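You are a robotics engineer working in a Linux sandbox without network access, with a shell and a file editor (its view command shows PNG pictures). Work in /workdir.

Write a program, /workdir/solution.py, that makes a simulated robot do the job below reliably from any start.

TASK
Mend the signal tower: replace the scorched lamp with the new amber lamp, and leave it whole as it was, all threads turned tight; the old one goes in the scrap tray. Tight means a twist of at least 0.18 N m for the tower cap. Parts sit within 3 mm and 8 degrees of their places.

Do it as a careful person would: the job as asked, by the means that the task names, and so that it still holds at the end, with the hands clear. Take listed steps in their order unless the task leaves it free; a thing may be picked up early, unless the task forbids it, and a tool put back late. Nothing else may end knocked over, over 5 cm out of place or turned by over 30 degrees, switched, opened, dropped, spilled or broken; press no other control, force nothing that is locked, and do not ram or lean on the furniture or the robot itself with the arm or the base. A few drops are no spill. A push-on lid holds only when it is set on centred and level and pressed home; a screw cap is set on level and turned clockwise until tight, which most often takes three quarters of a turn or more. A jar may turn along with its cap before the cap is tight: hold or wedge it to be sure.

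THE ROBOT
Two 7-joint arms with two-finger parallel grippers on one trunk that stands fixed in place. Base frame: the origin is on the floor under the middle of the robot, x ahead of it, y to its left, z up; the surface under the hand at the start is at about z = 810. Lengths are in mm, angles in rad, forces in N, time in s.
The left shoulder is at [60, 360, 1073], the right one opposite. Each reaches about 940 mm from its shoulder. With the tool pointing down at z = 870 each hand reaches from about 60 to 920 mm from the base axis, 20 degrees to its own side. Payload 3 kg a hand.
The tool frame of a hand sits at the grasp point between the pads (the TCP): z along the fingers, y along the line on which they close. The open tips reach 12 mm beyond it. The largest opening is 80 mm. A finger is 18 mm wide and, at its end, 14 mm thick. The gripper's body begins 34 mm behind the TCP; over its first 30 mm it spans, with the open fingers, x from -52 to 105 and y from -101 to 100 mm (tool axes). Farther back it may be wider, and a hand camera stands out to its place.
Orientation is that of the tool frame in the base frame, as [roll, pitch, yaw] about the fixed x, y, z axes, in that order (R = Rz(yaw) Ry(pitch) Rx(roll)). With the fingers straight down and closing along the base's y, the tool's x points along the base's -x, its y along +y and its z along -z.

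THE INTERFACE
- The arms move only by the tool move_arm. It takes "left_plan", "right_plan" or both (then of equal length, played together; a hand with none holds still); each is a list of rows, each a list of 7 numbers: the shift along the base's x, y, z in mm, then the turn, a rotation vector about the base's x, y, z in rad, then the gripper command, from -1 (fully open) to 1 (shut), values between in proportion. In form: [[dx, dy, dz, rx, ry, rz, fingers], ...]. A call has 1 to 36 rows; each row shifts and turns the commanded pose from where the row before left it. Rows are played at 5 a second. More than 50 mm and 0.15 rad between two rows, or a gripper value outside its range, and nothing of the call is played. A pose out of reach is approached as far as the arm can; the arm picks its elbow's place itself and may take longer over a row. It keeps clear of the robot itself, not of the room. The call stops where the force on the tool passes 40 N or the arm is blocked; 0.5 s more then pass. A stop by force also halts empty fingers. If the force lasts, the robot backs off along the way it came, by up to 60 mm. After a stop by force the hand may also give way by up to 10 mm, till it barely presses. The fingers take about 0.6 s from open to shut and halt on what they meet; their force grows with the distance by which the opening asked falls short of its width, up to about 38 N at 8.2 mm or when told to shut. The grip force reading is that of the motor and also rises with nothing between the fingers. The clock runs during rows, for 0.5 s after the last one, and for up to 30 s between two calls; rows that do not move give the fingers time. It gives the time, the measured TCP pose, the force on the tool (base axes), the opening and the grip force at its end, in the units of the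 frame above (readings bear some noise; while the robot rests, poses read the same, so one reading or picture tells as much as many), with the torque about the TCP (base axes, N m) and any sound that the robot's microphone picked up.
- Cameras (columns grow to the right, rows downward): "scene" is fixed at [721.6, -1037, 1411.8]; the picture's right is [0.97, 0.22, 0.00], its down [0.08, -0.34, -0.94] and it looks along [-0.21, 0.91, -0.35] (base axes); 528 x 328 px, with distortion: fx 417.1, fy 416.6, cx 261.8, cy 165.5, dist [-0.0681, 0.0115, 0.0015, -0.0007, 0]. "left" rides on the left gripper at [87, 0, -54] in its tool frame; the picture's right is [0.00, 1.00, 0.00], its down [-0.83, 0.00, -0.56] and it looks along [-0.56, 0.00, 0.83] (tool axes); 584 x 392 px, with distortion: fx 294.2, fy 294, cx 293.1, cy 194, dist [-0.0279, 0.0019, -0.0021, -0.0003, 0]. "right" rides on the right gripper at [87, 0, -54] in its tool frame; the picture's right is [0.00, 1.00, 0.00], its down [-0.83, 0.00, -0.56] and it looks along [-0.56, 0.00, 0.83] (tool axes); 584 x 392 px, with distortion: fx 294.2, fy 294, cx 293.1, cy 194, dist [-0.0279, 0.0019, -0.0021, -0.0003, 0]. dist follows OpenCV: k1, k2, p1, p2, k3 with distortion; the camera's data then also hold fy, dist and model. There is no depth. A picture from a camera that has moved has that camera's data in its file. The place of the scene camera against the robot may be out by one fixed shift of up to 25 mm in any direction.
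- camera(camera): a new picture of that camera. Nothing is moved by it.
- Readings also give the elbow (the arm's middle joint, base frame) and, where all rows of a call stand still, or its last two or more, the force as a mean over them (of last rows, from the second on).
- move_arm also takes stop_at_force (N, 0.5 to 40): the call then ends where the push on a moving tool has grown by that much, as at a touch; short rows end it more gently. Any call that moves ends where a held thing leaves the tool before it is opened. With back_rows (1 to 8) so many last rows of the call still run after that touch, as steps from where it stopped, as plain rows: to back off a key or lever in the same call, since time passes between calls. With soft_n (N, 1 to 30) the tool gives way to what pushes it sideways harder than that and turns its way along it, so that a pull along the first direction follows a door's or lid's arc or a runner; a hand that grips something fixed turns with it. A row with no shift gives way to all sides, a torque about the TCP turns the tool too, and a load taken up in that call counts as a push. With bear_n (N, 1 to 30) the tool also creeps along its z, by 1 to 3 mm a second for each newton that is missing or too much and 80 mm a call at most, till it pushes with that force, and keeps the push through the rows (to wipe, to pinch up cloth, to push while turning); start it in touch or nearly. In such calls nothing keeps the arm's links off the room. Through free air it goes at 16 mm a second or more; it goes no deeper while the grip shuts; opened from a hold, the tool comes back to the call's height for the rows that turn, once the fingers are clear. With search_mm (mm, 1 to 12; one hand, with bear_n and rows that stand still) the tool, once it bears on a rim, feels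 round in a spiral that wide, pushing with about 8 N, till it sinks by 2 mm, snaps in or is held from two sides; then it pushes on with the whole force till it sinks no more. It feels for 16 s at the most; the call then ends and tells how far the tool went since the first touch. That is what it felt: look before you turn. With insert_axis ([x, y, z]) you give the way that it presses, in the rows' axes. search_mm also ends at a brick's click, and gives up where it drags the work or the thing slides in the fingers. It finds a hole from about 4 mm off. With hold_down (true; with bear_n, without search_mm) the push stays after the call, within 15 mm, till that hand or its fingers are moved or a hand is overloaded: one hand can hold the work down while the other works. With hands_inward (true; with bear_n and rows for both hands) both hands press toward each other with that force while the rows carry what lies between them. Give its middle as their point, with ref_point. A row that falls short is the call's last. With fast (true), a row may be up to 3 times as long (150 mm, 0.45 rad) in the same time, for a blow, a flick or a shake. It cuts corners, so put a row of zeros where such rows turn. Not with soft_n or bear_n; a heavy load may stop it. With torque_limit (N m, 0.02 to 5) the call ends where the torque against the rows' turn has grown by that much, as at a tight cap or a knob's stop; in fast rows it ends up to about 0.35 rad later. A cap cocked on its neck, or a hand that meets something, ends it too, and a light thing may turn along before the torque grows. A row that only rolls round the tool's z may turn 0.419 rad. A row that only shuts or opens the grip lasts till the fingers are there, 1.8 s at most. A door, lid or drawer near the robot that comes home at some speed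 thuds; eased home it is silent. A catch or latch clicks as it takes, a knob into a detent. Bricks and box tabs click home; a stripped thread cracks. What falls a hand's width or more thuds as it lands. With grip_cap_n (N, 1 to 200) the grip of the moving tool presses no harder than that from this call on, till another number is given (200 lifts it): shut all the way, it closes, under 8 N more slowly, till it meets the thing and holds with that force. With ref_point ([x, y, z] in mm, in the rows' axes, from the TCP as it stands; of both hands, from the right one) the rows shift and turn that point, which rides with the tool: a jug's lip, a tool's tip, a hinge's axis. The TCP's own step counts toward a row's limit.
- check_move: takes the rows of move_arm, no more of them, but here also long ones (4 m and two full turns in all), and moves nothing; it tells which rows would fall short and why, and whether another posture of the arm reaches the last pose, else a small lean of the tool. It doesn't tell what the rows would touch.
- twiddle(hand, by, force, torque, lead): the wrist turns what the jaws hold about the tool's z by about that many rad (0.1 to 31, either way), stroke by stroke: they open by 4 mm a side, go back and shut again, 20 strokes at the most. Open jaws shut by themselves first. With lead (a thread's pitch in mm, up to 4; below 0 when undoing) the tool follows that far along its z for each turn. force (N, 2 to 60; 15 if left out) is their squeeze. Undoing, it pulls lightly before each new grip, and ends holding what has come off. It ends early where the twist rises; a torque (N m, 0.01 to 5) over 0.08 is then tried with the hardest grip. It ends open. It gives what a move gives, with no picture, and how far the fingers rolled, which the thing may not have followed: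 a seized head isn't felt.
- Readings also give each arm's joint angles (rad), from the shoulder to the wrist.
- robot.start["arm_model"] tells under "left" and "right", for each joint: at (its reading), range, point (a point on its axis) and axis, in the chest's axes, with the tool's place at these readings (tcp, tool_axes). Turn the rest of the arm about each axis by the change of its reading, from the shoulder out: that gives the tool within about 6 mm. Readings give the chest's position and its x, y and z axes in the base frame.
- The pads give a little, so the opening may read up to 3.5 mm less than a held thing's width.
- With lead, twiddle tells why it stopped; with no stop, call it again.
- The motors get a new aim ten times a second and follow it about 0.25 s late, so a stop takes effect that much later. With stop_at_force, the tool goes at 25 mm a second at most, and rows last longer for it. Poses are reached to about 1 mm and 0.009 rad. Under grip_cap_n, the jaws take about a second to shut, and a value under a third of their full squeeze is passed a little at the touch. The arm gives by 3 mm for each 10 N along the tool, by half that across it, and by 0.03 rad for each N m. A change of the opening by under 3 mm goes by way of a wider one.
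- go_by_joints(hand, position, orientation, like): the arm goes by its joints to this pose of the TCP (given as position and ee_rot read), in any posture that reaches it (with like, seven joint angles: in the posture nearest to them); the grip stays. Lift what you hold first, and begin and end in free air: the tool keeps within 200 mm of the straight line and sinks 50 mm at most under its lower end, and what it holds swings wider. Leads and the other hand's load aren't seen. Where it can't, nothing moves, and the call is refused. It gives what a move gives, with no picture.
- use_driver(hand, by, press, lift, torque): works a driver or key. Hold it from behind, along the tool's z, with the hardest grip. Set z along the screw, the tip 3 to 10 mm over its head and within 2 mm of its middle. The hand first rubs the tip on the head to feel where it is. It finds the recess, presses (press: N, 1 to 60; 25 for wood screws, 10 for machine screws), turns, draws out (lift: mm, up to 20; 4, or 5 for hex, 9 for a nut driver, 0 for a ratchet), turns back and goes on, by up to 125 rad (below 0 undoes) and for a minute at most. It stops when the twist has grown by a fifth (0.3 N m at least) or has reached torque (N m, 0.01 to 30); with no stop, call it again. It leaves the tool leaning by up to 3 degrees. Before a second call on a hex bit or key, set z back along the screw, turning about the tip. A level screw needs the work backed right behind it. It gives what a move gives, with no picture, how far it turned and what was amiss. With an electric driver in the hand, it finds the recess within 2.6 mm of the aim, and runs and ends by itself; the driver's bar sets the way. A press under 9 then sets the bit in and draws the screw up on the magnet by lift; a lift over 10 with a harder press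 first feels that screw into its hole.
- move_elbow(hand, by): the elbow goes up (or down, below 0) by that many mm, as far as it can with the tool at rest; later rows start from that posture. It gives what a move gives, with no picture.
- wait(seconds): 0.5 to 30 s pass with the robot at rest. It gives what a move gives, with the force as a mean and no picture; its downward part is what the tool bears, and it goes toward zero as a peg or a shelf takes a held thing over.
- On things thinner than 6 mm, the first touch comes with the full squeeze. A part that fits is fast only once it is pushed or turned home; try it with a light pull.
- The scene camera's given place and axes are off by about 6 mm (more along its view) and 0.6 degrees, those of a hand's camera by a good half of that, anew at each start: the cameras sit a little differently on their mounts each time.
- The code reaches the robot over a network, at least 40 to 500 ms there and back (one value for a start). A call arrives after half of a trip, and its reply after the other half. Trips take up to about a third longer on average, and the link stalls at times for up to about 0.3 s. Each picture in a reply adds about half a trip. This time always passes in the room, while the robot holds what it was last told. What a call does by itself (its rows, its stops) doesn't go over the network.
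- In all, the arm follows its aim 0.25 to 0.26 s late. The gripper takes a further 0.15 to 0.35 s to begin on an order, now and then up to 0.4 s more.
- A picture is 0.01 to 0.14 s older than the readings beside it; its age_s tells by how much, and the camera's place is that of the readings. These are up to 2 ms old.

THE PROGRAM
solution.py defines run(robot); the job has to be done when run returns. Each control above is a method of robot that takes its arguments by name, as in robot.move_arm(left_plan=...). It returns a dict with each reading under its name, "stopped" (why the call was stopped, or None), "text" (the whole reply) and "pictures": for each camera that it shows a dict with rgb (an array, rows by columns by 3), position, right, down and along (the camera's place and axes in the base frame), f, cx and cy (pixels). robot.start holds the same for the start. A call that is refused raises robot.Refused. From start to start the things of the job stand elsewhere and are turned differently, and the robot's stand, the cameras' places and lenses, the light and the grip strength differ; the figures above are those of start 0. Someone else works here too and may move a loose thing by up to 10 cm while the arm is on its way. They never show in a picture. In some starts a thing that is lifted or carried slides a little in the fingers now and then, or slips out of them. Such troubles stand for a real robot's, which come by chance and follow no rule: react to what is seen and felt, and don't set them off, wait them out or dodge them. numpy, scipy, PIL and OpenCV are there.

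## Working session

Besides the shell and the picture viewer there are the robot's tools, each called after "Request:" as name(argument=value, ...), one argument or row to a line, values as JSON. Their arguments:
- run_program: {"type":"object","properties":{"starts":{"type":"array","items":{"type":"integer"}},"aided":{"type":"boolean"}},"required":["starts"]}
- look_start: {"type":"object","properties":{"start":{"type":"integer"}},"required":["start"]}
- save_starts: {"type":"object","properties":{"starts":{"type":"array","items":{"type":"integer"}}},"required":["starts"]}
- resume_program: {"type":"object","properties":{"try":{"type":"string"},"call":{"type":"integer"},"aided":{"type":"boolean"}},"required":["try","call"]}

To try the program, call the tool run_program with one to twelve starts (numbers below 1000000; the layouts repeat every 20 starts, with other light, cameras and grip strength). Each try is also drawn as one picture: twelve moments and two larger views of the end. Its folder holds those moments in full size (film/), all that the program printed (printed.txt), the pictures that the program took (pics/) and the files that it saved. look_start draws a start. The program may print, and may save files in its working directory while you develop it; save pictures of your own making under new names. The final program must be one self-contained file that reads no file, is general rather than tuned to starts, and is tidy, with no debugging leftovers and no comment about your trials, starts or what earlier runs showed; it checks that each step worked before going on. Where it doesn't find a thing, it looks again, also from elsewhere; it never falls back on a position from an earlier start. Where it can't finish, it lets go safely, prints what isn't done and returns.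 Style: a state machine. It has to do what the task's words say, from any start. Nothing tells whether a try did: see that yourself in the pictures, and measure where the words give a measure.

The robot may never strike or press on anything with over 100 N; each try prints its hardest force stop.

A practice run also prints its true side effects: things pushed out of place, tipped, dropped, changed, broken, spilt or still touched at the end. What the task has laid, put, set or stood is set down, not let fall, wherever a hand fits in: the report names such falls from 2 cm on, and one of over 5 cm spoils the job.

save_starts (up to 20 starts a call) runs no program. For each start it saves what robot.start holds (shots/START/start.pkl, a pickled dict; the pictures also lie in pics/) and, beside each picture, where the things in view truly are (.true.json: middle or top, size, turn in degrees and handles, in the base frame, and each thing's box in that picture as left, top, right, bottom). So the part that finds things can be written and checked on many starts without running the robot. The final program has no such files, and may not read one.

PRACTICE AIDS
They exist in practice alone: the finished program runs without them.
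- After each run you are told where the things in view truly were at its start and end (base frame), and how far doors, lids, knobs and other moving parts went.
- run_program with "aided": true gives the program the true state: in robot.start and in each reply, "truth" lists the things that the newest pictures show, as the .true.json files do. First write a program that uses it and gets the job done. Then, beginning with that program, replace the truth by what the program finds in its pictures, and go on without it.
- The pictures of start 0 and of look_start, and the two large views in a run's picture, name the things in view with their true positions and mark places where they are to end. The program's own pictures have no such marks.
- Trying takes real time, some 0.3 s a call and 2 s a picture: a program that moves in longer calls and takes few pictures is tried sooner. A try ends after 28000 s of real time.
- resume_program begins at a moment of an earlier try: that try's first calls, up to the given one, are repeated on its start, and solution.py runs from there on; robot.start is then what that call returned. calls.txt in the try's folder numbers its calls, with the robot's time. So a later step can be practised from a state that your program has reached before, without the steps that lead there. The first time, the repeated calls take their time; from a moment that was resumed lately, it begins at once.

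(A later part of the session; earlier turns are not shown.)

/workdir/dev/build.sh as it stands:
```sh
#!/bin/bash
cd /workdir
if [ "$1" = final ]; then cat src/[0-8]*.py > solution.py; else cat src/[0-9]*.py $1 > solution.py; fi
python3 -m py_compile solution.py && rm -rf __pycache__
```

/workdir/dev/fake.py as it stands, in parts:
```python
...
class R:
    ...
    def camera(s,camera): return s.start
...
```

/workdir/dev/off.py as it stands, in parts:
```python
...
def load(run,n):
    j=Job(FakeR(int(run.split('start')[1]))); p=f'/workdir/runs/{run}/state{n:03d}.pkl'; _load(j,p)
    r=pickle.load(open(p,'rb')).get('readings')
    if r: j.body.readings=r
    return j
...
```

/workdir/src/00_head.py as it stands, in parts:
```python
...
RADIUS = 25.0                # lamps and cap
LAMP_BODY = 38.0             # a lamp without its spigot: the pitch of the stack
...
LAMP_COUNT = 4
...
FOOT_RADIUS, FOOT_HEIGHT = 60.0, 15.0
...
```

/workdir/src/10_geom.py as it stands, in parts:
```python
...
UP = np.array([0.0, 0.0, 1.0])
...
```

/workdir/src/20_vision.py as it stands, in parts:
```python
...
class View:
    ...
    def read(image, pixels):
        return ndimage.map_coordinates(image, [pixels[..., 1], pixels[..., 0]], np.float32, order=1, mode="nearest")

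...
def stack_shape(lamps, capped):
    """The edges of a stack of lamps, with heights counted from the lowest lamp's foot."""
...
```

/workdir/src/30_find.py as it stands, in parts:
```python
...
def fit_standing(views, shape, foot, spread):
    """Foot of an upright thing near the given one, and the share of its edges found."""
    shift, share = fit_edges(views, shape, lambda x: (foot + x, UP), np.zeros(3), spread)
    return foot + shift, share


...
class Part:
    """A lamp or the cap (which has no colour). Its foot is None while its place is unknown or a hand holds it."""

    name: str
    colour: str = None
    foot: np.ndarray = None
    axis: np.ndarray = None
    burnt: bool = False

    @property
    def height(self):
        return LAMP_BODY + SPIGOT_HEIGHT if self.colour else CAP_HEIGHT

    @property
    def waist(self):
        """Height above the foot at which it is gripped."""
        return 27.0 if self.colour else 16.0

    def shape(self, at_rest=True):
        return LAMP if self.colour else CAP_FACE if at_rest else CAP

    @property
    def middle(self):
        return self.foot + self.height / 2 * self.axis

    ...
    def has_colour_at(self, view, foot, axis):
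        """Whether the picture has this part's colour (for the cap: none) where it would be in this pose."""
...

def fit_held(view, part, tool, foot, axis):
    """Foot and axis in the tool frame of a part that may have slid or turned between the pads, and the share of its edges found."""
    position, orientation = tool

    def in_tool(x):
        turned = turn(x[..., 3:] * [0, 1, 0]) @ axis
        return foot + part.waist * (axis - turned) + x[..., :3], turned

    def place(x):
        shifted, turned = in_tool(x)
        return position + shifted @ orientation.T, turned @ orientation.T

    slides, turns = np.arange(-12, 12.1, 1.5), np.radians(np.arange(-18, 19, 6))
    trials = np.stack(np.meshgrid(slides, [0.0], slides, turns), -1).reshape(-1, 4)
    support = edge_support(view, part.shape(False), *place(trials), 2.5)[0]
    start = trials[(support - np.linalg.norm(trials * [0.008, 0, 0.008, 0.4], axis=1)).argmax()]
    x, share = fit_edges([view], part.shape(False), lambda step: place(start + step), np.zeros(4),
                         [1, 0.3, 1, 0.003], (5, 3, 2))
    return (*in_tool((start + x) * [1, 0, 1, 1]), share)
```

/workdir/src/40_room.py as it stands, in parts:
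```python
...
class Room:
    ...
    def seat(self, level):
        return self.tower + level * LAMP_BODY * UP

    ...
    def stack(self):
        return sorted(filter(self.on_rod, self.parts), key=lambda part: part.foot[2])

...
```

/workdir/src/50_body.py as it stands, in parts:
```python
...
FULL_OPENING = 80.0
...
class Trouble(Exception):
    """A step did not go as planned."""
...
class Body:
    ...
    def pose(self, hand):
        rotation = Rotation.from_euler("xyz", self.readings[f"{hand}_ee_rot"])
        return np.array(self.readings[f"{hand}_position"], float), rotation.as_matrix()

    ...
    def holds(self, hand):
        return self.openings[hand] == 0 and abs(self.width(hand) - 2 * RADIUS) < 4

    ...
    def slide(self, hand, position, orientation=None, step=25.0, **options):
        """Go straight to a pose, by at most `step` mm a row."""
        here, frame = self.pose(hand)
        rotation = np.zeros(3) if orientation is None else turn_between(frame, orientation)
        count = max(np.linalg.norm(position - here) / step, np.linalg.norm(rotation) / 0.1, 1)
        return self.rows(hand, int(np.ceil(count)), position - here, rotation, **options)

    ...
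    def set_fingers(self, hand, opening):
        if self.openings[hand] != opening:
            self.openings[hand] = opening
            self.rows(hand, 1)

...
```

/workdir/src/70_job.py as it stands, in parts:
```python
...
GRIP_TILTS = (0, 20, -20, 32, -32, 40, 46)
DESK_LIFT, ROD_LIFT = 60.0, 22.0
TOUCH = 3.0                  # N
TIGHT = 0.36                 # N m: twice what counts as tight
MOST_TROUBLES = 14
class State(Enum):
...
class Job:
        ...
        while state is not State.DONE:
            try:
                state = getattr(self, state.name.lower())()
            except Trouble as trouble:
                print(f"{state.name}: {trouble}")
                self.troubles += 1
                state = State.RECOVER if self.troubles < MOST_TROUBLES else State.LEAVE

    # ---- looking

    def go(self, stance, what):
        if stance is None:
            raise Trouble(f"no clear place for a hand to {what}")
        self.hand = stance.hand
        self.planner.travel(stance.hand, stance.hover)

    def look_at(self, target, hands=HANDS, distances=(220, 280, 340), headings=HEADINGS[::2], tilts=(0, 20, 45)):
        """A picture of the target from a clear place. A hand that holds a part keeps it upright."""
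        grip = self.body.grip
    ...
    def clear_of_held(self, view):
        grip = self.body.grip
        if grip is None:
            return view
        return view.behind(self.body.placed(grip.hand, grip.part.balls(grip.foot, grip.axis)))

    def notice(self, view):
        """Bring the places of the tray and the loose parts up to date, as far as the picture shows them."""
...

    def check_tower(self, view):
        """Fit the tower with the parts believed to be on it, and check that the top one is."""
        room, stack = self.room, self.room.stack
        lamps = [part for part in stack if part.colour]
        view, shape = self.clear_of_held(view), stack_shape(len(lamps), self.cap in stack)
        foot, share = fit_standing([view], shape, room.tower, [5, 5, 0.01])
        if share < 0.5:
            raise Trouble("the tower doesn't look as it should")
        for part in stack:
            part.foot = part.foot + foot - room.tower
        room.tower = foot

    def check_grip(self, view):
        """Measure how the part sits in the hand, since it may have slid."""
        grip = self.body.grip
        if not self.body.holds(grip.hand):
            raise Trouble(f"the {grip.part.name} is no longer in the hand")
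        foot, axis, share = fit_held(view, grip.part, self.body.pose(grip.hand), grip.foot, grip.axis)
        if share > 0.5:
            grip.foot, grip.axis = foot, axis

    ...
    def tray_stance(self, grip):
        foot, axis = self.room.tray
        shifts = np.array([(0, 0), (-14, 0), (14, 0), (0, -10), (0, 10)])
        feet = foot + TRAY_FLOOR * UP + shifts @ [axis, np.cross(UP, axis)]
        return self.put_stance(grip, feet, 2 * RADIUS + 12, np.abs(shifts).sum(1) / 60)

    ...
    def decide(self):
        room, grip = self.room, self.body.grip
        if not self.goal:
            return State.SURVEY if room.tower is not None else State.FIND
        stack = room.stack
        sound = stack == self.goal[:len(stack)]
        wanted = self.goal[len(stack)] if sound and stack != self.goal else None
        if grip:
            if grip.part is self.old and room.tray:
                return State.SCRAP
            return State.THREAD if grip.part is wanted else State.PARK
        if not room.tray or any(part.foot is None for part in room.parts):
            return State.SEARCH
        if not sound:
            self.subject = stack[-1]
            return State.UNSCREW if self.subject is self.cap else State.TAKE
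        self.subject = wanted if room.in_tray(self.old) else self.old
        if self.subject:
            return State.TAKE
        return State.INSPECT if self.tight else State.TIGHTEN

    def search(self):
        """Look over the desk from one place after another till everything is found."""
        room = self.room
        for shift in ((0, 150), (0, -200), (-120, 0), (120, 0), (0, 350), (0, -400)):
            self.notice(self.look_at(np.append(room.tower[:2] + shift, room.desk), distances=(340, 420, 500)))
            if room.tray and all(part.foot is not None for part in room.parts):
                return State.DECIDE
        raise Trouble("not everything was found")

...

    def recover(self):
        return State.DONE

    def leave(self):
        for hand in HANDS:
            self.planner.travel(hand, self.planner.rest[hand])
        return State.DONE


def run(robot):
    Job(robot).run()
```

View /workdir/runs/011_start0/film.png

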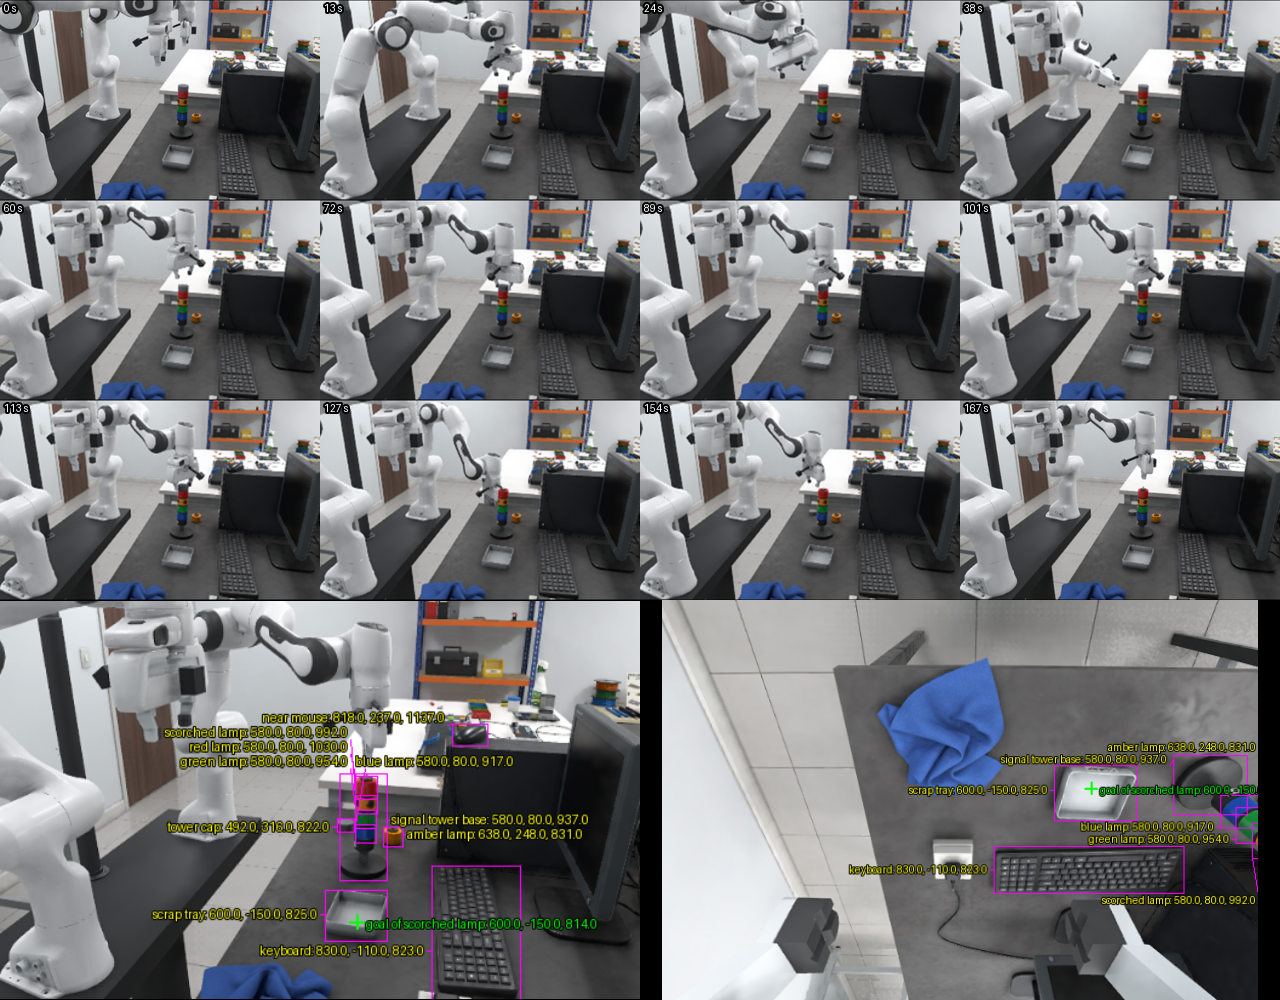

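```bash
cd /workdir; cut -c1-190 runs/011_start0/printed.txt | sed -n 1,95p; tail -5 runs/011_start0/calls.txt | cut -c1-400
```

```text
[  0    0s] FIND 
[  0    2s] SURVEY  standing:0.87
[  0    4s]    parts: new lamp [632.6 247.9 810. ] err [-5.4 -0.1  0.5] tilt 0.0/0 tray None part:0.90
[  0    4s]    parts: new lamp [632.6 247.9 810. ] err [-5.4 -0.1  0.5] tilt 0.0/0 tray [ 602.9 -152.6  810. ]
[  0    5s]   go look from right h160 t0 cost 0.76
[  1    7s]   J left [ 360.1  414.1 1273. ] dq 0.00 [-0.04, -0.76, -0.09, 2.23, -0.06, 1.67, -0.1] 
[  2    8s]   J right [ 575.8   79.4 1117.2] dq 0.01 [0.7, 0.39, 0.0, 1.41, 0.0, 1.34, 1.05] 
[  4    9s]   C right
[  4   10s]   go look from right h-130 t0 cost 0.74
[  5   11s]   J right [ 576.4   79.2 1117.2] dq 0.05 [0.66, 0.39, 0.05, 1.41, -0.02, 1.34, -0.16] 
[  7   13s]   C right
[  7   13s]   go look from right h-20 t65 cost 0.83
[  8   14s]   J right [ 524.8   79.4 1118.2] dq 0.05 [0.82, 0.27, 0.11, 1.64, -0.61, 1.34, -0.68] 
[  9   15s]   J right [ 468.1  119.5 1164. ] dq 0.07 [0.96, 0.15, 0.19, 1.87, -1.23, 1.33, -1.19] 
[ 10   16s]   J right [ 468.1  119.5 1044. ] dq 0.01 [0.89, 0.3, 0.26, 1.95, -1.33, 1.29, -0.95] 
[ 12   17s]   C right
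[ 12   18s]   go look from left h-160 t0 cost 0.77
[ 13   18s]   J right [ 468.   119.8 1094.8] dq 0.00 [0.88, 0.23, 0.27, 1.93, -1.29, 1.31, -1.05] 
[ 14   19s]   J right [ 514.9 -244.1 1214.4] dq 0.00 [0.42, -0.26, 0.1, 2.08, -0.68, 1.49, -0.57] 
[ 15   20s]   J right [ 360.  -413.9 1273. ] dq 0.01 [-0.04, -0.76, -0.08, 2.22, -0.05, 1.67, -0.11] 
[ 16   22s]   J left [ 576.1   79.2 1117.2] dq 0.07 [0.44, 0.1, 0.06, 1.83, -0.01, 1.22, 0.85] 
[ 18   23s]   C left
[ 18   24s]   go look from left h130 t0 cost 0.76
[ 19   25s]   J left [ 575.7   79.6 1117.2] dq 0.12 [0.39, 0.09, 0.12, 1.83, -0.01, 1.22, -0.37] 
[ 21   27s]   C left
[ 21   28s]   go look from left h20 t65 cost 0.87
[ 22   29s]   J left [ 522.1   85.4 1092.8] dq 0.26 [0.5, -0.04, 0.22, 2.12, -0.7, 1.16, -0.69] 
[ 23   30s]   J left [ 467.8   40.7 1094. ] dq 0.06 [1.06, -0.17, -0.12, 2.41, -1.38, 1.11, -1.01] 
[ 24   30s]   J left [ 467.8   40.7 1044. ] dq 0.07 [1.05, -0.08, -0.11, 2.43, -1.44, 1.08, -0.89] 
[ 26   32s]   C left
[ 26   43s]    parts: new lamp [638.6 248.7 810. ] err [0.6 0.7 0.5] tilt 0.0/0 tray [ 600.2 -152.9  810. ] brate:0.87 part:0.97
[ 26   43s]    parts: new lamp [638.6 248.7 810. ] err [0.6 0.7 0.5] tilt 0.0/0 tray [ 600.2 -152.9  810. ]
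[ 26   43s]    parts: new lamp [638.6 249.1 810. ] err [0.6 1.1 0.5] tilt 0.0/0 tray [ 600.4 -152.6  810. ] part:0.97
[ 26   43s]    parts: new lamp [637.7 248.4 810. ] err [-0.3  0.4  0.5] tilt 0.0/0 tray [ 600.4 -152.6  810. ] part:0.89
[ 26   43s]    parts: new lamp [637.7 248.4 810. ] err [-0.3  0.4  0.5] tilt 0.0/0 tray [ 600.4 -152.6  810. ]
[ 26   44s]    parts: new lamp [637.5 248.1 810. ] err [-0.5  0.1  0.5] tilt 0.0/0 tray [ 600.4 -152.6  810. ] part:0.90
[ 26   45s]    tower [580.1  80.3 895.7] [0.1 0.3 1.2]
[ 26   45s]    mounts {'left': [-0.3, 3.9, -1.2, -4.1, 2.1, -2.6], 'right': [3.3, -3.6, 1.0, -3.3, -0.7, -1.4]} ['blue lamp', 'green lamp', 'new lamp', 'red lamp', 'cap']
[ 26   45s] UNSCREW 
[ 26   45s]   go turn the cap left h-30 t0 cost 0.62
[ 27   50s]   J left [ 467.7   40.1 1093.5] dq 0.01 [1.04, -0.17, -0.1, 2.41, -1.38, 1.1, -1.01] 
[ 28   51s]   J left [ 525.3   85.4 1095.1] dq 0.18 [0.96, -0.04, -0.24, 2.11, -0.7, 1.18, -2.09] 
[ 29   52s]   J left [ 580.1   80.3 1123.7] dq 0.04 [0.54, 0.1, -0.04, 1.81, 0.0, 1.23, -3.18] 
[ 31   54s]   C left
[ 31   54s]    tower [581.1  79.8 895.7] [ 1.1 -0.2  1.2] standing:0.78
[ 32   55s]   M l 1 [ 1.  -0.4  0. ] r0.00 -> [581.4, 79.7, 1124.0] F [0.3, -0.5, -0.2] Mz 0.01 w 80.2 stop_a=6.0 
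[ 33   56s]   M l 3 [ -0.3   0.1 -60.3] r0.00 -> [580.6, 80.1, 1063.6] F [-0.5, -0.4, 0.2] Mz 0.01 w 80.2 stop_a=6.0 
[ 34   58s]   M l 1 [0. 0. 0.] r0.00 -> [580.4, 79.7, 1063.8] F [-0.2, 0.0, -0.2] Mz 0.0 w 49.3  
[ 35   64s]   M l 13 [0.  0.  0.8] r4.75 -> [579.9, 79.7, 1064.4] F [-2.2, -0.9, -1.6] Mz 0.05 w 49.3  
[ 36   66s]   M l 2 [0. 0. 0.] r0.00 -> [579.9, 79.7, 1064.4] F [-0.6, 0.3, 0.7] Mz 0.04 w 49.3 soft_n=1 
[ 37   69s]   M l 5 [0. 0. 5.] r0.00 -> [579.9, 79.7, 1064.4] F [-1.4, -0.2, -0.2] Mz -0.01 w 49.3 stop_a=4.0 in row 3 (left hand): the force on the tool changed by as much as was asked; the
[ 38   70s]   M l 1 [0. 0. 0.] r0.00 -> [579.9, 79.7, 1064.5] F [0.7, 0.7, 0.2] Mz -0.04 w 79.9  
[ 39   71s]   M l 13 [0. 0. 0.] r4.75 -> [580.3, 79.4, 1064.7] F [0.6, -0.1, 0.3] Mz 0.05 w 79.9  
[ 40   72s]   M l 1 [ 0.8  0.4 -0.2] r0.00 -> [581.0, 80.7, 1064.7] F [0.1, -1.0, -0.9] Mz 0.0 w 79.9  
[ 41   74s]   M l 1 [0. 0. 0.] r0.00 -> [580.6, 79.5, 1064.6] F [-1.0, 0.6, 0.5] Mz 0.01 w 49.7  
[ 42   82s]   M l 13 [-0.  -0.   0.8] r4.73 -> [580.0, 79.4, 1065.5] F [-2.8, -0.5, 0.1] Mz 0.05 w 49.7  
[ 43   84s]   M l 2 [0. 0. 0.] r0.00 -> [580.0, 79.4, 1065.5] F [1.0, -2.7, 0.0] Mz 0.03 w 49.7 soft_n=1 
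[ 44   87s]   M l 5 [0. 0. 5.] r0.00 -> [580.0, 79.4, 1065.5] F [-1.7, -0.3, -0.7] Mz 0.03 w 49.7 stop_a=4.0 in row 5 (left hand): the force on the tool changed by as much as was asked; the 
[ 45   88s]   M l 1 [0. 0. 0.] r0.00 -> [580.0, 79.4, 1065.5] F [-0.8, -0.2, 0.0] Mz 0.0 w 80.2  
[ 46   89s]   M l 13 [0. 0. 0.] r4.73 -> [580.1, 81.0, 1065.5] F [0.9, -0.7, 0.6] Mz 0.02 w 80.2  
[ 47   90s]   M l 1 [ 1.  -1.2 -0.3] r0.00 -> [580.2, 78.8, 1065.7] F [0.2, 0.2, 0.8] Mz 0.0 w 80.2  
[ 48   93s]   M l 1 [0. 0. 0.] r0.00 -> [581.1, 79.5, 1065.5] F [0.3, -1.2, 0.1] Mz -0.03 w 49.3  
[ 49  100s]   M l 13 [0.  0.  0.8] r4.74 -> [579.6, 78.8, 1066.2] F [-3.4, -0.3, -0.9] Mz 0.01 w 49.3  
[ 50  103s]   M l 2 [0. 0. 0.] r0.00 -> [579.6, 78.8, 1066.2] F [-0.8, 0.1, -0.7] Mz 0.01 w 49.3 soft_n=1 
[ 51  105s]   M l 5 [0. 0. 5.] r0.00 -> [579.6, 78.8, 1066.2] F [0.6, -0.4, -0.2] Mz 0.05 w 49.3 stop_a=4.0 in row 3 (left hand): the force on the tool changed by as much as was asked; the c
[ 52  106s]   M l 1 [0. 0. 0.] r0.00 -> [579.6, 78.8, 1066.2] F [-0.2, -0.8, 0.3] Mz 0.0 w 80.3  
[ 53  108s]   M l 13 [0. 0. 0.] r4.74 -> [579.8, 78.6, 1065.9] F [0.4, -0.2, -0.6] Mz 0.03 w 80.3  
[ 54  108s]   M l 1 [1.3 1.2 0.1] r0.00 -> [580.5, 79.5, 1066.1] F [0.3, -0.3, -0.6] Mz -0.01 w 80.3  
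[ 55  111s]   M l 1 [0. 0. 0.] r0.00 -> [580.8, 79.1, 1066.2] F [-0.6, 0.0, -0.2] Mz 0.03 w 49.2  
[ 56  117s]   M l 13 [ 0.  -0.   0.8] r4.73 -> [579.9, 79.0, 1066.8] F [-3.4, -2.2, -1.9] Mz -0.01 w 49.2  
[ 57  119s]   M l 2 [0. 0. 0.] r0.00 -> [579.8, 79.0, 1066.8] F [-1.1, -0.3, 0.2] Mz 0.01 w 49.2 soft_n=1 
[ 58  120s]   M l 5 [0. 0. 5.] r0.00 -> [579.8, 79.0, 1066.8] F [0.6, 0.4, 0.7] Mz 0.04 w 49.2 stop_a=4.0 in row 3 (left hand): the force on the tool changed by as much as was asked; the com
[ 59  121s]   M l 1 [0. 0. 0.] r0.00 -> [579.8, 79.0, 1066.8] F [0.7, -0.2, -1.1] Mz 0.01 w 79.8  
[ 60  122s]   M l 13 [0. 0. 0.] r4.73 -> [580.4, 79.2, 1066.9] F [-0.4, -0.5, -0.1] Mz 0.03 w 79.8  
[ 61  123s]   M l 1 [ 0.7  0.6 -0.2] r0.00 -> [581.1, 80.5, 1066.7] F [0.4, 0.0, -0.5] Mz 0.0 w 79.8  
[ 62  124s]   M l 1 [0. 0. 0.] r0.00 -> [580.6, 79.5, 1066.7] F [0.3, -0.4, 0.6] Mz 0.02 w 49.5  
[ 63  129s]   M l 13 [-0.   0.   0.8] r4.73 -> [580.5, 79.5, 1068.5] F [-2.9, -0.7, -0.7] Mz -0.04 w 49.5  
[ 64  130s]   M l 2 [0. 0. 0.] r0.00 -> [580.4, 79.5, 1068.5] F [-0.2, 0.2, 0.4] Mz -0.06 w 49.5 soft_n=1 
[ 65  131s]   M l 5 [0. 0. 5.] r0.00 -> [580.5, 79.8, 1073.4] F [-1.2, 0.4, -0.8] Mz -0.02 w 49.5 stop_a=4.0 
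[ 66  133s]   M l 4 [ 0.   0.  28.8] r0.00 -> [580.2, 79.8, 1102.8] F [-0.2, -0.6, -0.6] Mz -0.01 w 49.5 soft_n=2 
[ 66  133s] PARK 
[ 66  133s]   go set a part down left h-140 t-0 cost 0.76
[ 67  135s]   J left [ 495.7   80.  1188.4] dq 0.01 [0.57, -0.14, 0.0, 1.93, -0.0, 1.35, 1.64] 
[ 68  137s]   J left [491.8 315.8 886.7] dq 0.23 [0.33, 0.01, -0.23, 2.62, -0.01, 0.51, 0.81] 
[ 70  139s]   C left
[ 70  139s]    grip [-0.2  0.  16.1] tilt -0.2 err [-0.1  0.4  1.1] tilt 0.2/0 held:0.80
[ 70  140s]    parts: cap ?; new lamp [639.5 248.1 810. ] err [1.5 0.1 0.5] tilt 0.0/0 tray [ 600.4 -152.6  810. ] part:0.89
[ 71  141s]   M l 1 [ 0.1 -0.4 -9.4] r0.00 -> [491.9, 315.2, 877.3] F [-0.4, 0.1, -1.2] Mz 0.0 w 49.5 stop_a=6.0 
[ 72  145s]   M l 19 [  0.    0.  -55.5] r0.00 -> [491.5, 315.9, 826.9] F [0.2, -0.8, 0.7] Mz 0.0 w 49.5 stop_a=3.0 in row 19 (left hand): the force on the tool changed by as much as was ask
[ 73  145s]   M l 1 [0. 0. 0.] r0.00 -> [491.5, 315.9, 826.9] F [-0.4, -0.5, -0.6] Mz -0.05 w 80.0  
[ 74  147s]   M l 3 [ 0.  0. 60.] r0.00 -> [491.8, 315.7, 886.8] F [-0.7, 0.3, 0.3] Mz 0.01 w 80.0 stop_a=6.0 
[ 76  148s]   C left
[ 76  149s]    parts: cap [491.5 315.5 810.7] err [-0.5 -0.5  0.7] tilt 0.0/0; new lamp [639.1 247.9 810. ] err [ 1.1 -0.1  0.5] tilt 0.0/0 tray [ 600.4 -152.6  810. ] part:0.85 part:0.85
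[ 76  149s] TAKE red lamp
[ 76  164s]   go take the red lamp left h-160 t0 cost 0.46
80 156.8 s camera
81 158.1 s move_arm
82 161.7 s move_arm
83 163.4 s move_arm
84 166.9 s move_arm
```

```bash
cd /workdir; cat > solution.py <<'EOF'
import numpy as np
def run(robot):
    for i in range(10):
        r = robot.move_arm(left_plan=[[0,0,7.65,0,0,0,1]], soft_n=2)
        t = [x for x in r.get("truth") or [] if x["name"]=="red lamp"]
        p = robot.camera(camera="scene")
        t = [x.get("centre") for x in p.get("truth") or [] if x["name"]=="red lamp"]
        print(i, r["t"], r["left_position"], r["left_contact_force"], r["left_width"], r["left_finger_force"], r["stopped"], t)
EOF
```

```text
(no output)
```

Request:
resume_program(
  try="011_start0",
  call=83,
  aided=true,
)

```text
start 0: the program ran to its end; ended at 171 s after 20 calls; force stops 0; side effects: none; picture: runs/012_start0/film.png
truly, at the start (base frame, mm): blue lamp middle [580.0, 80.0, 916.0], turned -90.0 degrees; green lamp middle [580.0, 80.0, 954.0], turned -90.0 degrees; amber lamp middle [638.0, 248.0, 831.0], turned -41.0 degrees; red lamp middle [580.0, 80.0, 1030.0], turned -90.0 degrees; tower cap middle [580.0, 80.0, 1059.0], turned -90.0 degrees; scorched lamp middle [580.0, 80.0, 992.0], turned -90.0 degrees; scrap tray top [600.0, -150.0, 814.0], turned -93.0 degrees; near mouse wheel middle [800.0, 214.0, 1142.0], turned to 0.0 degrees (shut 0.0, open 360.0); near mouse middle [818.0, 237.0, 1137.0], turned -128.0 degrees; near computer button middle [758.0, 208.0, 1048.0], slid to -0.0 (shut 0.0, open 2.0); scrap tray middle [600.0, -150.0, 825.0], turned -93.0 degrees; stabiliser button middle [789.0, 346.0, 879.0], slid to -0.0 (shut 0.0, open 2.0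); signal tower base middle [580.0, 80.0, 937.0], turned -90.0 degrees
truly, at the end (base frame, mm): blue lamp middle [580.0, 80.0, 917.0], turned -90.0 degrees; green lamp middle [580.0, 79.0, 954.0], turned -90.0 degrees; amber lamp middle [638.0, 248.0, 831.0], turned -41.0 degrees; red lamp middle [580.0, 80.0, 1030.0], turned -87.0 degrees; tower cap middle [492.0, 315.0, 822.0], turned 166.0 degrees; scorched lamp middle [580.0, 79.0, 992.0], turned -90.0 degrees; scrap tray top [600.0, -150.0, 814.0], turned -93.0 degrees; near computer button middle [758.0, 208.0, 1048.0], slid to -0.0 (shut 0.0, open 2.0); near mouse wheel middle [800.0, 214.0, 1142.0], turned to 0.0 degrees (shut 0.0, open 360.0); signal tower base middle [580.0, 80.0, 937.0], turned -90.0 degrees; near mouse middle [818.0, 237.0, 1137.0], turned -128.0 degrees; scrap tray middle [600.0, -150.0, 825.0], turned -93.0 degrees; stabiliser button middle [789.0, 346.0, 879.0], slid to -0.0 (shut 0.0, open 2.0); keyboard middle [830.0, -110.0, 823.0], turned -88.0 degrees
truly, parts that move: near mouse wheel turns from 0 (shut) to 360 (open) degrees: 0 at the start, 0 to 0 on the way, 0 at the end; near computer button slides from 0 (shut) to 2 (open) mm: -0 at the start, -0 to -0 on the way, -0 at the end; stabiliser button slides from 0 (shut) to 2 (open) mm: -0 at the start, -0 to -0 on the way, -0 at the end
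0 163.1 [581.3, 80.4, 1044.4] [0.7, 0.4, 1.0] 48.9 0.0 None [[580.0, 80.0, 1031.0]]
1 164.0 [581.1, 80.3, 1052.0] [-0.2, -0.2, -0.9] 47.7 35.8 None [[580.0, 80.0, 1038.0]]
2 164.9 [581.2, 80.5, 1059.9] [-0.6, 0.0, -1.0] 47.7 35.4 None [[580.0, 80.0, 1046.0]]
3 165.8 [581.0, 80.5, 1067.7] [0.6, 0.0, -1.3] 47.7 35.8 None [[580.0, 80.0, 1054.0]]
4 166.6 [581.2, 80.3, 1075.2] [0.4, 0.9, -0.1] 47.7 35.8 None [[580.0, 80.0, 1061.0]]
5 167.5 [581.0, 80.7, 1083.0] [0.1, -0.2, -0.4] 47.7 36.4 None [[580.0, 80.0, 1069.0]]
6 168.4 [581.3, 80.4, 1090.7] [-0.1, 0.3, -0.1] 48.3 0.0 None [[580.0, 80.0, 1030.0]]
7 169.6 [581.2, 80.7, 1097.8] [0.0, -0.3, 0.5] 0.0 29.5 stopped in row 1 (left hand): the held thing left the tool; the commanded pose is now the measured one [[580.0, 80.0, 1030.0]]
8 170.4 [581.1, 80.6, 1106.1] [0.7, 0.0, 0.2] 0.0 29.5 None [[580.0, 80.0, 1030.0]]
9 171.3 [581.3, 80.7, 1113.4] [0.6, 0.3, -0.1] 0.0 29.4 None [[580.0, 80.0, 1030.0]]
```

```bash
cd /workdir; python3 - <<'EOF'
import pickle
for run in ('011_start0','010_start0'):
    f=open(f'runs/{run}/replies.pkl','rb'); i=0
    try:
        while True:
            n,k,r=pickle.load(f); i+=1
            if 'left_width' in r and r['left_width']<70 and i>55: print(run,i,n,r['t'],r['left_position'],r['left_width'],r['left_finger_force'],{a:b for a,b in k.items() if 'plan' not in a and a in('soft_n','stop_at_force')})
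    except EOFError: pass
EOF
```

```text
011_start0 56 move_arm 106.9 [579.9, 79.0, 1066.8] 49.2 38.1 {}
011_start0 57 move_arm 107.8 [579.8, 79.0, 1066.8] 49.2 37.5 {'soft_n': 1}
011_start0 58 move_arm 109.1 [579.8, 79.0, 1066.8] 49.2 37.5 {'stop_at_force': 4.0}
011_start0 62 move_arm 116.0 [580.6, 79.5, 1066.7] 49.5 38.0 {}
011_start0 63 move_arm 119.2 [580.5, 79.5, 1068.5] 49.5 38.3 {}
011_start0 64 move_arm 120.2 [580.4, 79.5, 1068.5] 49.5 38.0 {'soft_n': 1}
011_start0 65 move_arm 121.8 [580.5, 79.8, 1073.4] 49.5 37.2 {'stop_at_force': 4.0}
011_start0 66 move_arm 123.2 [580.2, 79.8, 1102.8] 49.5 37.7 {'soft_n': 2}
011_start0 67 go_by_joints 125.0 [495.1, 79.8, 1188.7] 49.5 38.3 {}
011_start0 68 go_by_joints 126.9 [491.6, 316.6, 886.0] 49.5 38.0 {}
011_start0 69 wait 128.0 [491.7, 316.2, 886.2] 49.5 38.0 {}
011_start0 71 move_arm 130.0 [491.9, 315.2, 877.3] 49.5 38.1 {'stop_at_force': 6.0}
011_start0 72 move_arm 134.4 [491.5, 315.9, 826.9] 49.5 37.8 {'stop_at_force': 3.0}
011_start0 83 move_arm 163.4 [581.0, 80.3, 1036.5] 48.8 37.7 {}
011_start0 84 move_arm 166.9 [580.9, 80.3, 1114.0] 0.0 29.4 {'soft_n': 2}
010_start0 56 move_arm 108.0 [580.0, 79.5, 1066.4] 49.5 38.1 {}
010_start0 57 move_arm 109.0 [579.9, 79.4, 1066.4] 49.5 38.3 {'soft_n': 1}
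010_start0 58 move_arm 110.3 [579.9, 79.4, 1066.4] 49.5 37.7 {'stop_at_force': 4.0}
010_start0 62 move_arm 117.3 [580.2, 79.9, 1065.8] 49.3 37.8 {}
010_start0 63 move_arm 120.4 [580.2, 79.7, 1067.6] 49.3 38.2 {}
010_start0 64 move_arm 121.4 [580.4, 79.7, 1067.2] 49.3 38.1 {'soft_n': 1}
010_start0 65 move_arm 123.0 [580.3, 79.8, 1072.2] 49.3 38.1 {'stop_at_force': 4.0}
010_start0 66 move_arm 124.4 [580.0, 79.6, 1102.4] 49.3 37.8 {'soft_n': 2}
010_start0 67 go_by_joints 126.1 [495.0, 79.3, 1187.3] 49.3 37.8 {}
010_start0 68 go_by_joints 128.0 [492.1, 316.0, 886.5] 49.3 37.9 {}
010_start0 69 wait 129.1 [492.1, 315.9, 886.4] 49.3 37.9 {}
010_start0 71 move_arm 130.8 [486.1, 311.2, 877.9] 49.3 38.2 {'stop_at_force': 6.0}
010_start0 72 move_arm 135.3 [486.1, 311.2, 827.6] 49.3 37.7 {'stop_at_force': 3.0}
010_start0 89 move_arm 176.3 [581.1, 81.4, 1037.4] 48.7 37.9 {}
010_start0 90 move_arm 178.9 [581.2, 80.8, 1114.8] 48.7 37.6 {'soft_n': 2}
010_start0 91 go_by_joints 181.7 [491.6, 316.4, 1088.4] 48.6 37.5 {}
010_start0 92 go_by_joints 183.0 [491.2, 315.8, 898.8] 48.6 37.6 {}
010_start0 93 wait 184.0 [491.3, 315.8, 898.8] 48.6 37.9 {}
010_start0 95 move_arm 186.3 [489.5, 319.0, 888.6] 48.6 37.6 {'stop_at_force': 6.0}
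010_start0 96 move_arm 189.0 [490.0, 318.4, 863.2] 48.6 37.4 {'stop_at_force': 3.0}
```

```bash
cd /workdir; python3 - <<'EOF'
import pickle
f=open('runs/011_start0/replies.pkl','rb'); i=0; L=[]
try:
    while True: L.append(pickle.load(f))
except EOFError: pass
for t in L[75][2]['truth'][:8]: print(t)
print(L[83][2]['text'])
print(L[83][2].keys())
EOF
ls runs/011_start0 runs/011_start0/pics
```

```text
{'name': 'blue lamp', 'centre': [580.0, 80.0, 917.0], 'size': [50.0, 50.0, 43.0], 'yaw': -90.0, 'tilt': 0, 'foot_top_z': [895.0, 938.0]}
{'name': 'green lamp', 'centre': [580.0, 80.0, 954.0], 'size': [50.0, 50.0, 43.0], 'yaw': -90.0, 'tilt': 0, 'foot_top_z': [933.0, 976.0]}
{'name': 'amber lamp', 'centre': [638.0, 248.0, 831.0], 'size': [50.0, 50.0, 43.0], 'yaw': -41.0, 'tilt': 0, 'foot_top_z': [810.0, 853.0]}
{'name': 'red lamp', 'centre': [580.0, 80.0, 1030.0], 'size': [50.0, 50.0, 43.0], 'yaw': -90.0, 'tilt': 0, 'foot_top_z': [1009.0, 1052.0]}
{'name': 'tower cap', 'centre': [492.0, 316.0, 822.0], 'size': [50.0, 50.0, 24.0], 'yaw': 165.0, 'tilt': 0, 'foot_top_z': [810.0, 834.0]}
{'name': 'scorched lamp', 'centre': [580.0, 80.0, 992.0], 'size': [50.0, 50.0, 43.0], 'yaw': -90.0, 'tilt': 0, 'foot_top_z': [971.0, 1014.0]}
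{'name': 'scrap tray', 'top': [600.0, -150.0, 814.0], 'size': [120.0, 100.0], 'yaw': -93.0}
{'name': 'signal tower base', 'centre': [580.0, 80.0, 937.0], 'size': [120.0, 120.0, 253.0], 'yaw': -90.0, 'tilt': 0, 'foot_top_z': [810.0, 1063.0]}
t: 166.9
left_position: [580.9, 80.3, 1114.0]
left_ee_rot: [-3.142, -0.002, -2.791]
left_contact_force: [-0.8, 0.5, -0.2]
left_moment: [-0.03, 0.03, -0.01]
left_width: 0.0
left_finger_force: 29.4
left_joint angles: [0.475, 0.105, 0.017, 1.824, 0.0, 1.215, 0.845]
left_elbow: [160.7, 305.8, 1379.2]
right_position: [360.2, -413.0, 1272.8]
right_ee_rot: [-3.14, 0.002, 3.141]
right_contact_force: [0.1, -0.5, -0.3]
right_moment: [0.03, 0.02, 0.0]
right_width: 80.0
right_finger_force: 0.1
right_joint angles: [-0.04, -0.763, -0.08, 2.229, -0.058, 1.67, -0.103]
right_elbow: [-97.2, -360.1, 1356.4]
left joints allow a turn about the tool's z of: [4.363, -1.222]
chest position: [0.1, 0.1, 1073.0]
chest axes: [[1.0, 0.0, 0.0], [0.0, 1.0, 0.0], [0.0, 0.0, 1.0]]
stopped in row 10 (left hand): the held thing left the tool; the commanded pose is now the measured one
dict_keys(['stopped', 'text', 't', 'left_position', 'left_ee_rot', 'left_contact_force', 'left_moment', 'left_width', 'left_finger_force', 'left_joint angles', 'left_elbow', 'right_position', 'right_ee_rot', 'right_contact_force', 'right_moment', 'right_width', 'right_finger_force', 'right_joint angles', 'right_elbow', "left joints allow a turn about the tool's z of", 'chest position', 'chest axes', 'stopped in row 10 (left hand)', 'truth', 'pictures'])
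runs/011_start0:
calls.txt
film
film.png
map.png
pics
printed.txt
replies.pkl
solution.py
start.pkl
state026.pkl
state066.pkl
state076.pkl

runs/011_start0/pics:
000_left.json
000_left.png
000_right.json
000_right.png
000_scene.json
000_scene.png
005_right.json
005_right.png
009_right.json
009_right.png
015_right.json
015_right.png
022_left.json
022_left.png
026_left.json
026_left.png
032_left.json
032_left.png
039_left.json
039_left.png
089_left.json
089_left.png
096_left.json
096_left.png
101_left.json
101_left.png
```

```bash
cd /workdir; python3 - <<'EOF'
import re
p='src/70_job.py'; s=open(p).read()
old=s[s.index("    def check_tower(self, view):"):s.index("    def check_grip(self, view):")]
new='''    def check_tower(self, view):
        """Fit the tower, and see whether a part has left its top or a missing one has dropped back on it."""
        room, believed = self.room, self.room.stack
        view, stacks = self.clear_of_held(view), [believed, believed[:-1]]
        if self.cap not in believed:
            stacks += [believed + [part] for part in self.missing if part.colour or len(believed) == LAMP_COUNT]
        fits = [fit_stack(view, stack, room.tower) for stack in stacks]
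        best = np.argmax([share + 0.1 * (stack is believed) for stack, (_, share) in zip(stacks, fits)])
        (foot, share), stack = fits[best], stacks[best]
        if share < 0.5:
            raise Trouble("the tower doesn't look as it should")
        for part in believed:
            part.foot = part.foot + foot - room.tower if part in stack else None
        room.tower = foot
        if len(stack) > len(believed):
            stack[-1].foot, stack[-1].axis = room.seat(len(believed)), UP
        return stack is believed

'''
s=s.replace(old,new)
s=s.replace('''    # ---- looking

''','''    @property
    def missing(self):
        grip = self.body.grip
        return [part for part in self.room.parts if part.foot is None and not (grip and grip.part is part)]

    # ---- looking

''')
s=s.replace('''        if not room.tray or any(part.foot is None for part in room.parts):
            return State.SEARCH''','''        if not room.tray or self.missing:
            return State.SEARCH''')
s=s.replace('''if room.tray and all(part.foot is not None for part in room.parts):''','''if room.tray and not self.missing:''')
s=s.replace('''    def recover(self):
        return State.DONE
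''','''    def recover(self):
        """Lift the hand clear, and see again what it holds and what is on the tower."""
        body, room, hand = self.body, self.room, self.hand
        if not body.holds(hand):
            body.grip = None
        if body.grip is None:
            body.set_fingers(hand, max(body.openings[hand], NARROW_OPENING))
        position = body.pose(hand)[0]
        by_tower = room.tower is not None and np.linalg.norm((position - room.tower)[:2]) < FOOT_RADIUS
        rise = (room.rod_top + ROD_LIFT if by_tower else room.desk + DESK_LIFT) + LAMP_BODY - position[2]
        if rise > 0:
            body.slide(hand, position + rise * UP, step=8, soft_n=2)
        if not body.holds(hand):
            body.grip = None
            body.set_fingers(hand, FULL_OPENING)
        if self.goal:
            view = self.look_at(room.seat(len(room.stack) - 1), distances=(260, 320), tilts=[20])
            self.check_tower(view)
            self.notice(view)
        return State.DECIDE
''')
s=s.replace("2 * RADIUS + 12","NARROW_OPENING")
s=s.replace("DESK_LIFT, ROD_LIFT = 60.0, 22.0\n","DESK_LIFT, ROD_LIFT = 60.0, 22.0\nNARROW_OPENING = 62.0\n")
open(p,'w').write(s)
p='src/30_find.py'; s=open(p).read()
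s=s.replace('''def fit_held(view''','''def fit_stack(view, stack, foot):
    """Foot of a stack of these parts near the given one, and the share of its edges found."""
    lamps = sum(bool(part.colour) for part in stack)
    foot, share = fit_standing([view], stack_shape(lamps, lamps < len(stack)), foot, [5, 5, 0.01])
    return foot, share * stack[-1].has_colour_at(view, foot + (len(stack) - 1) * LAMP_BODY * UP, UP)


def fit_held(view''')
open(p,'w').write(s)
EOF
dev/build.sh
```

```text
(no output)
```

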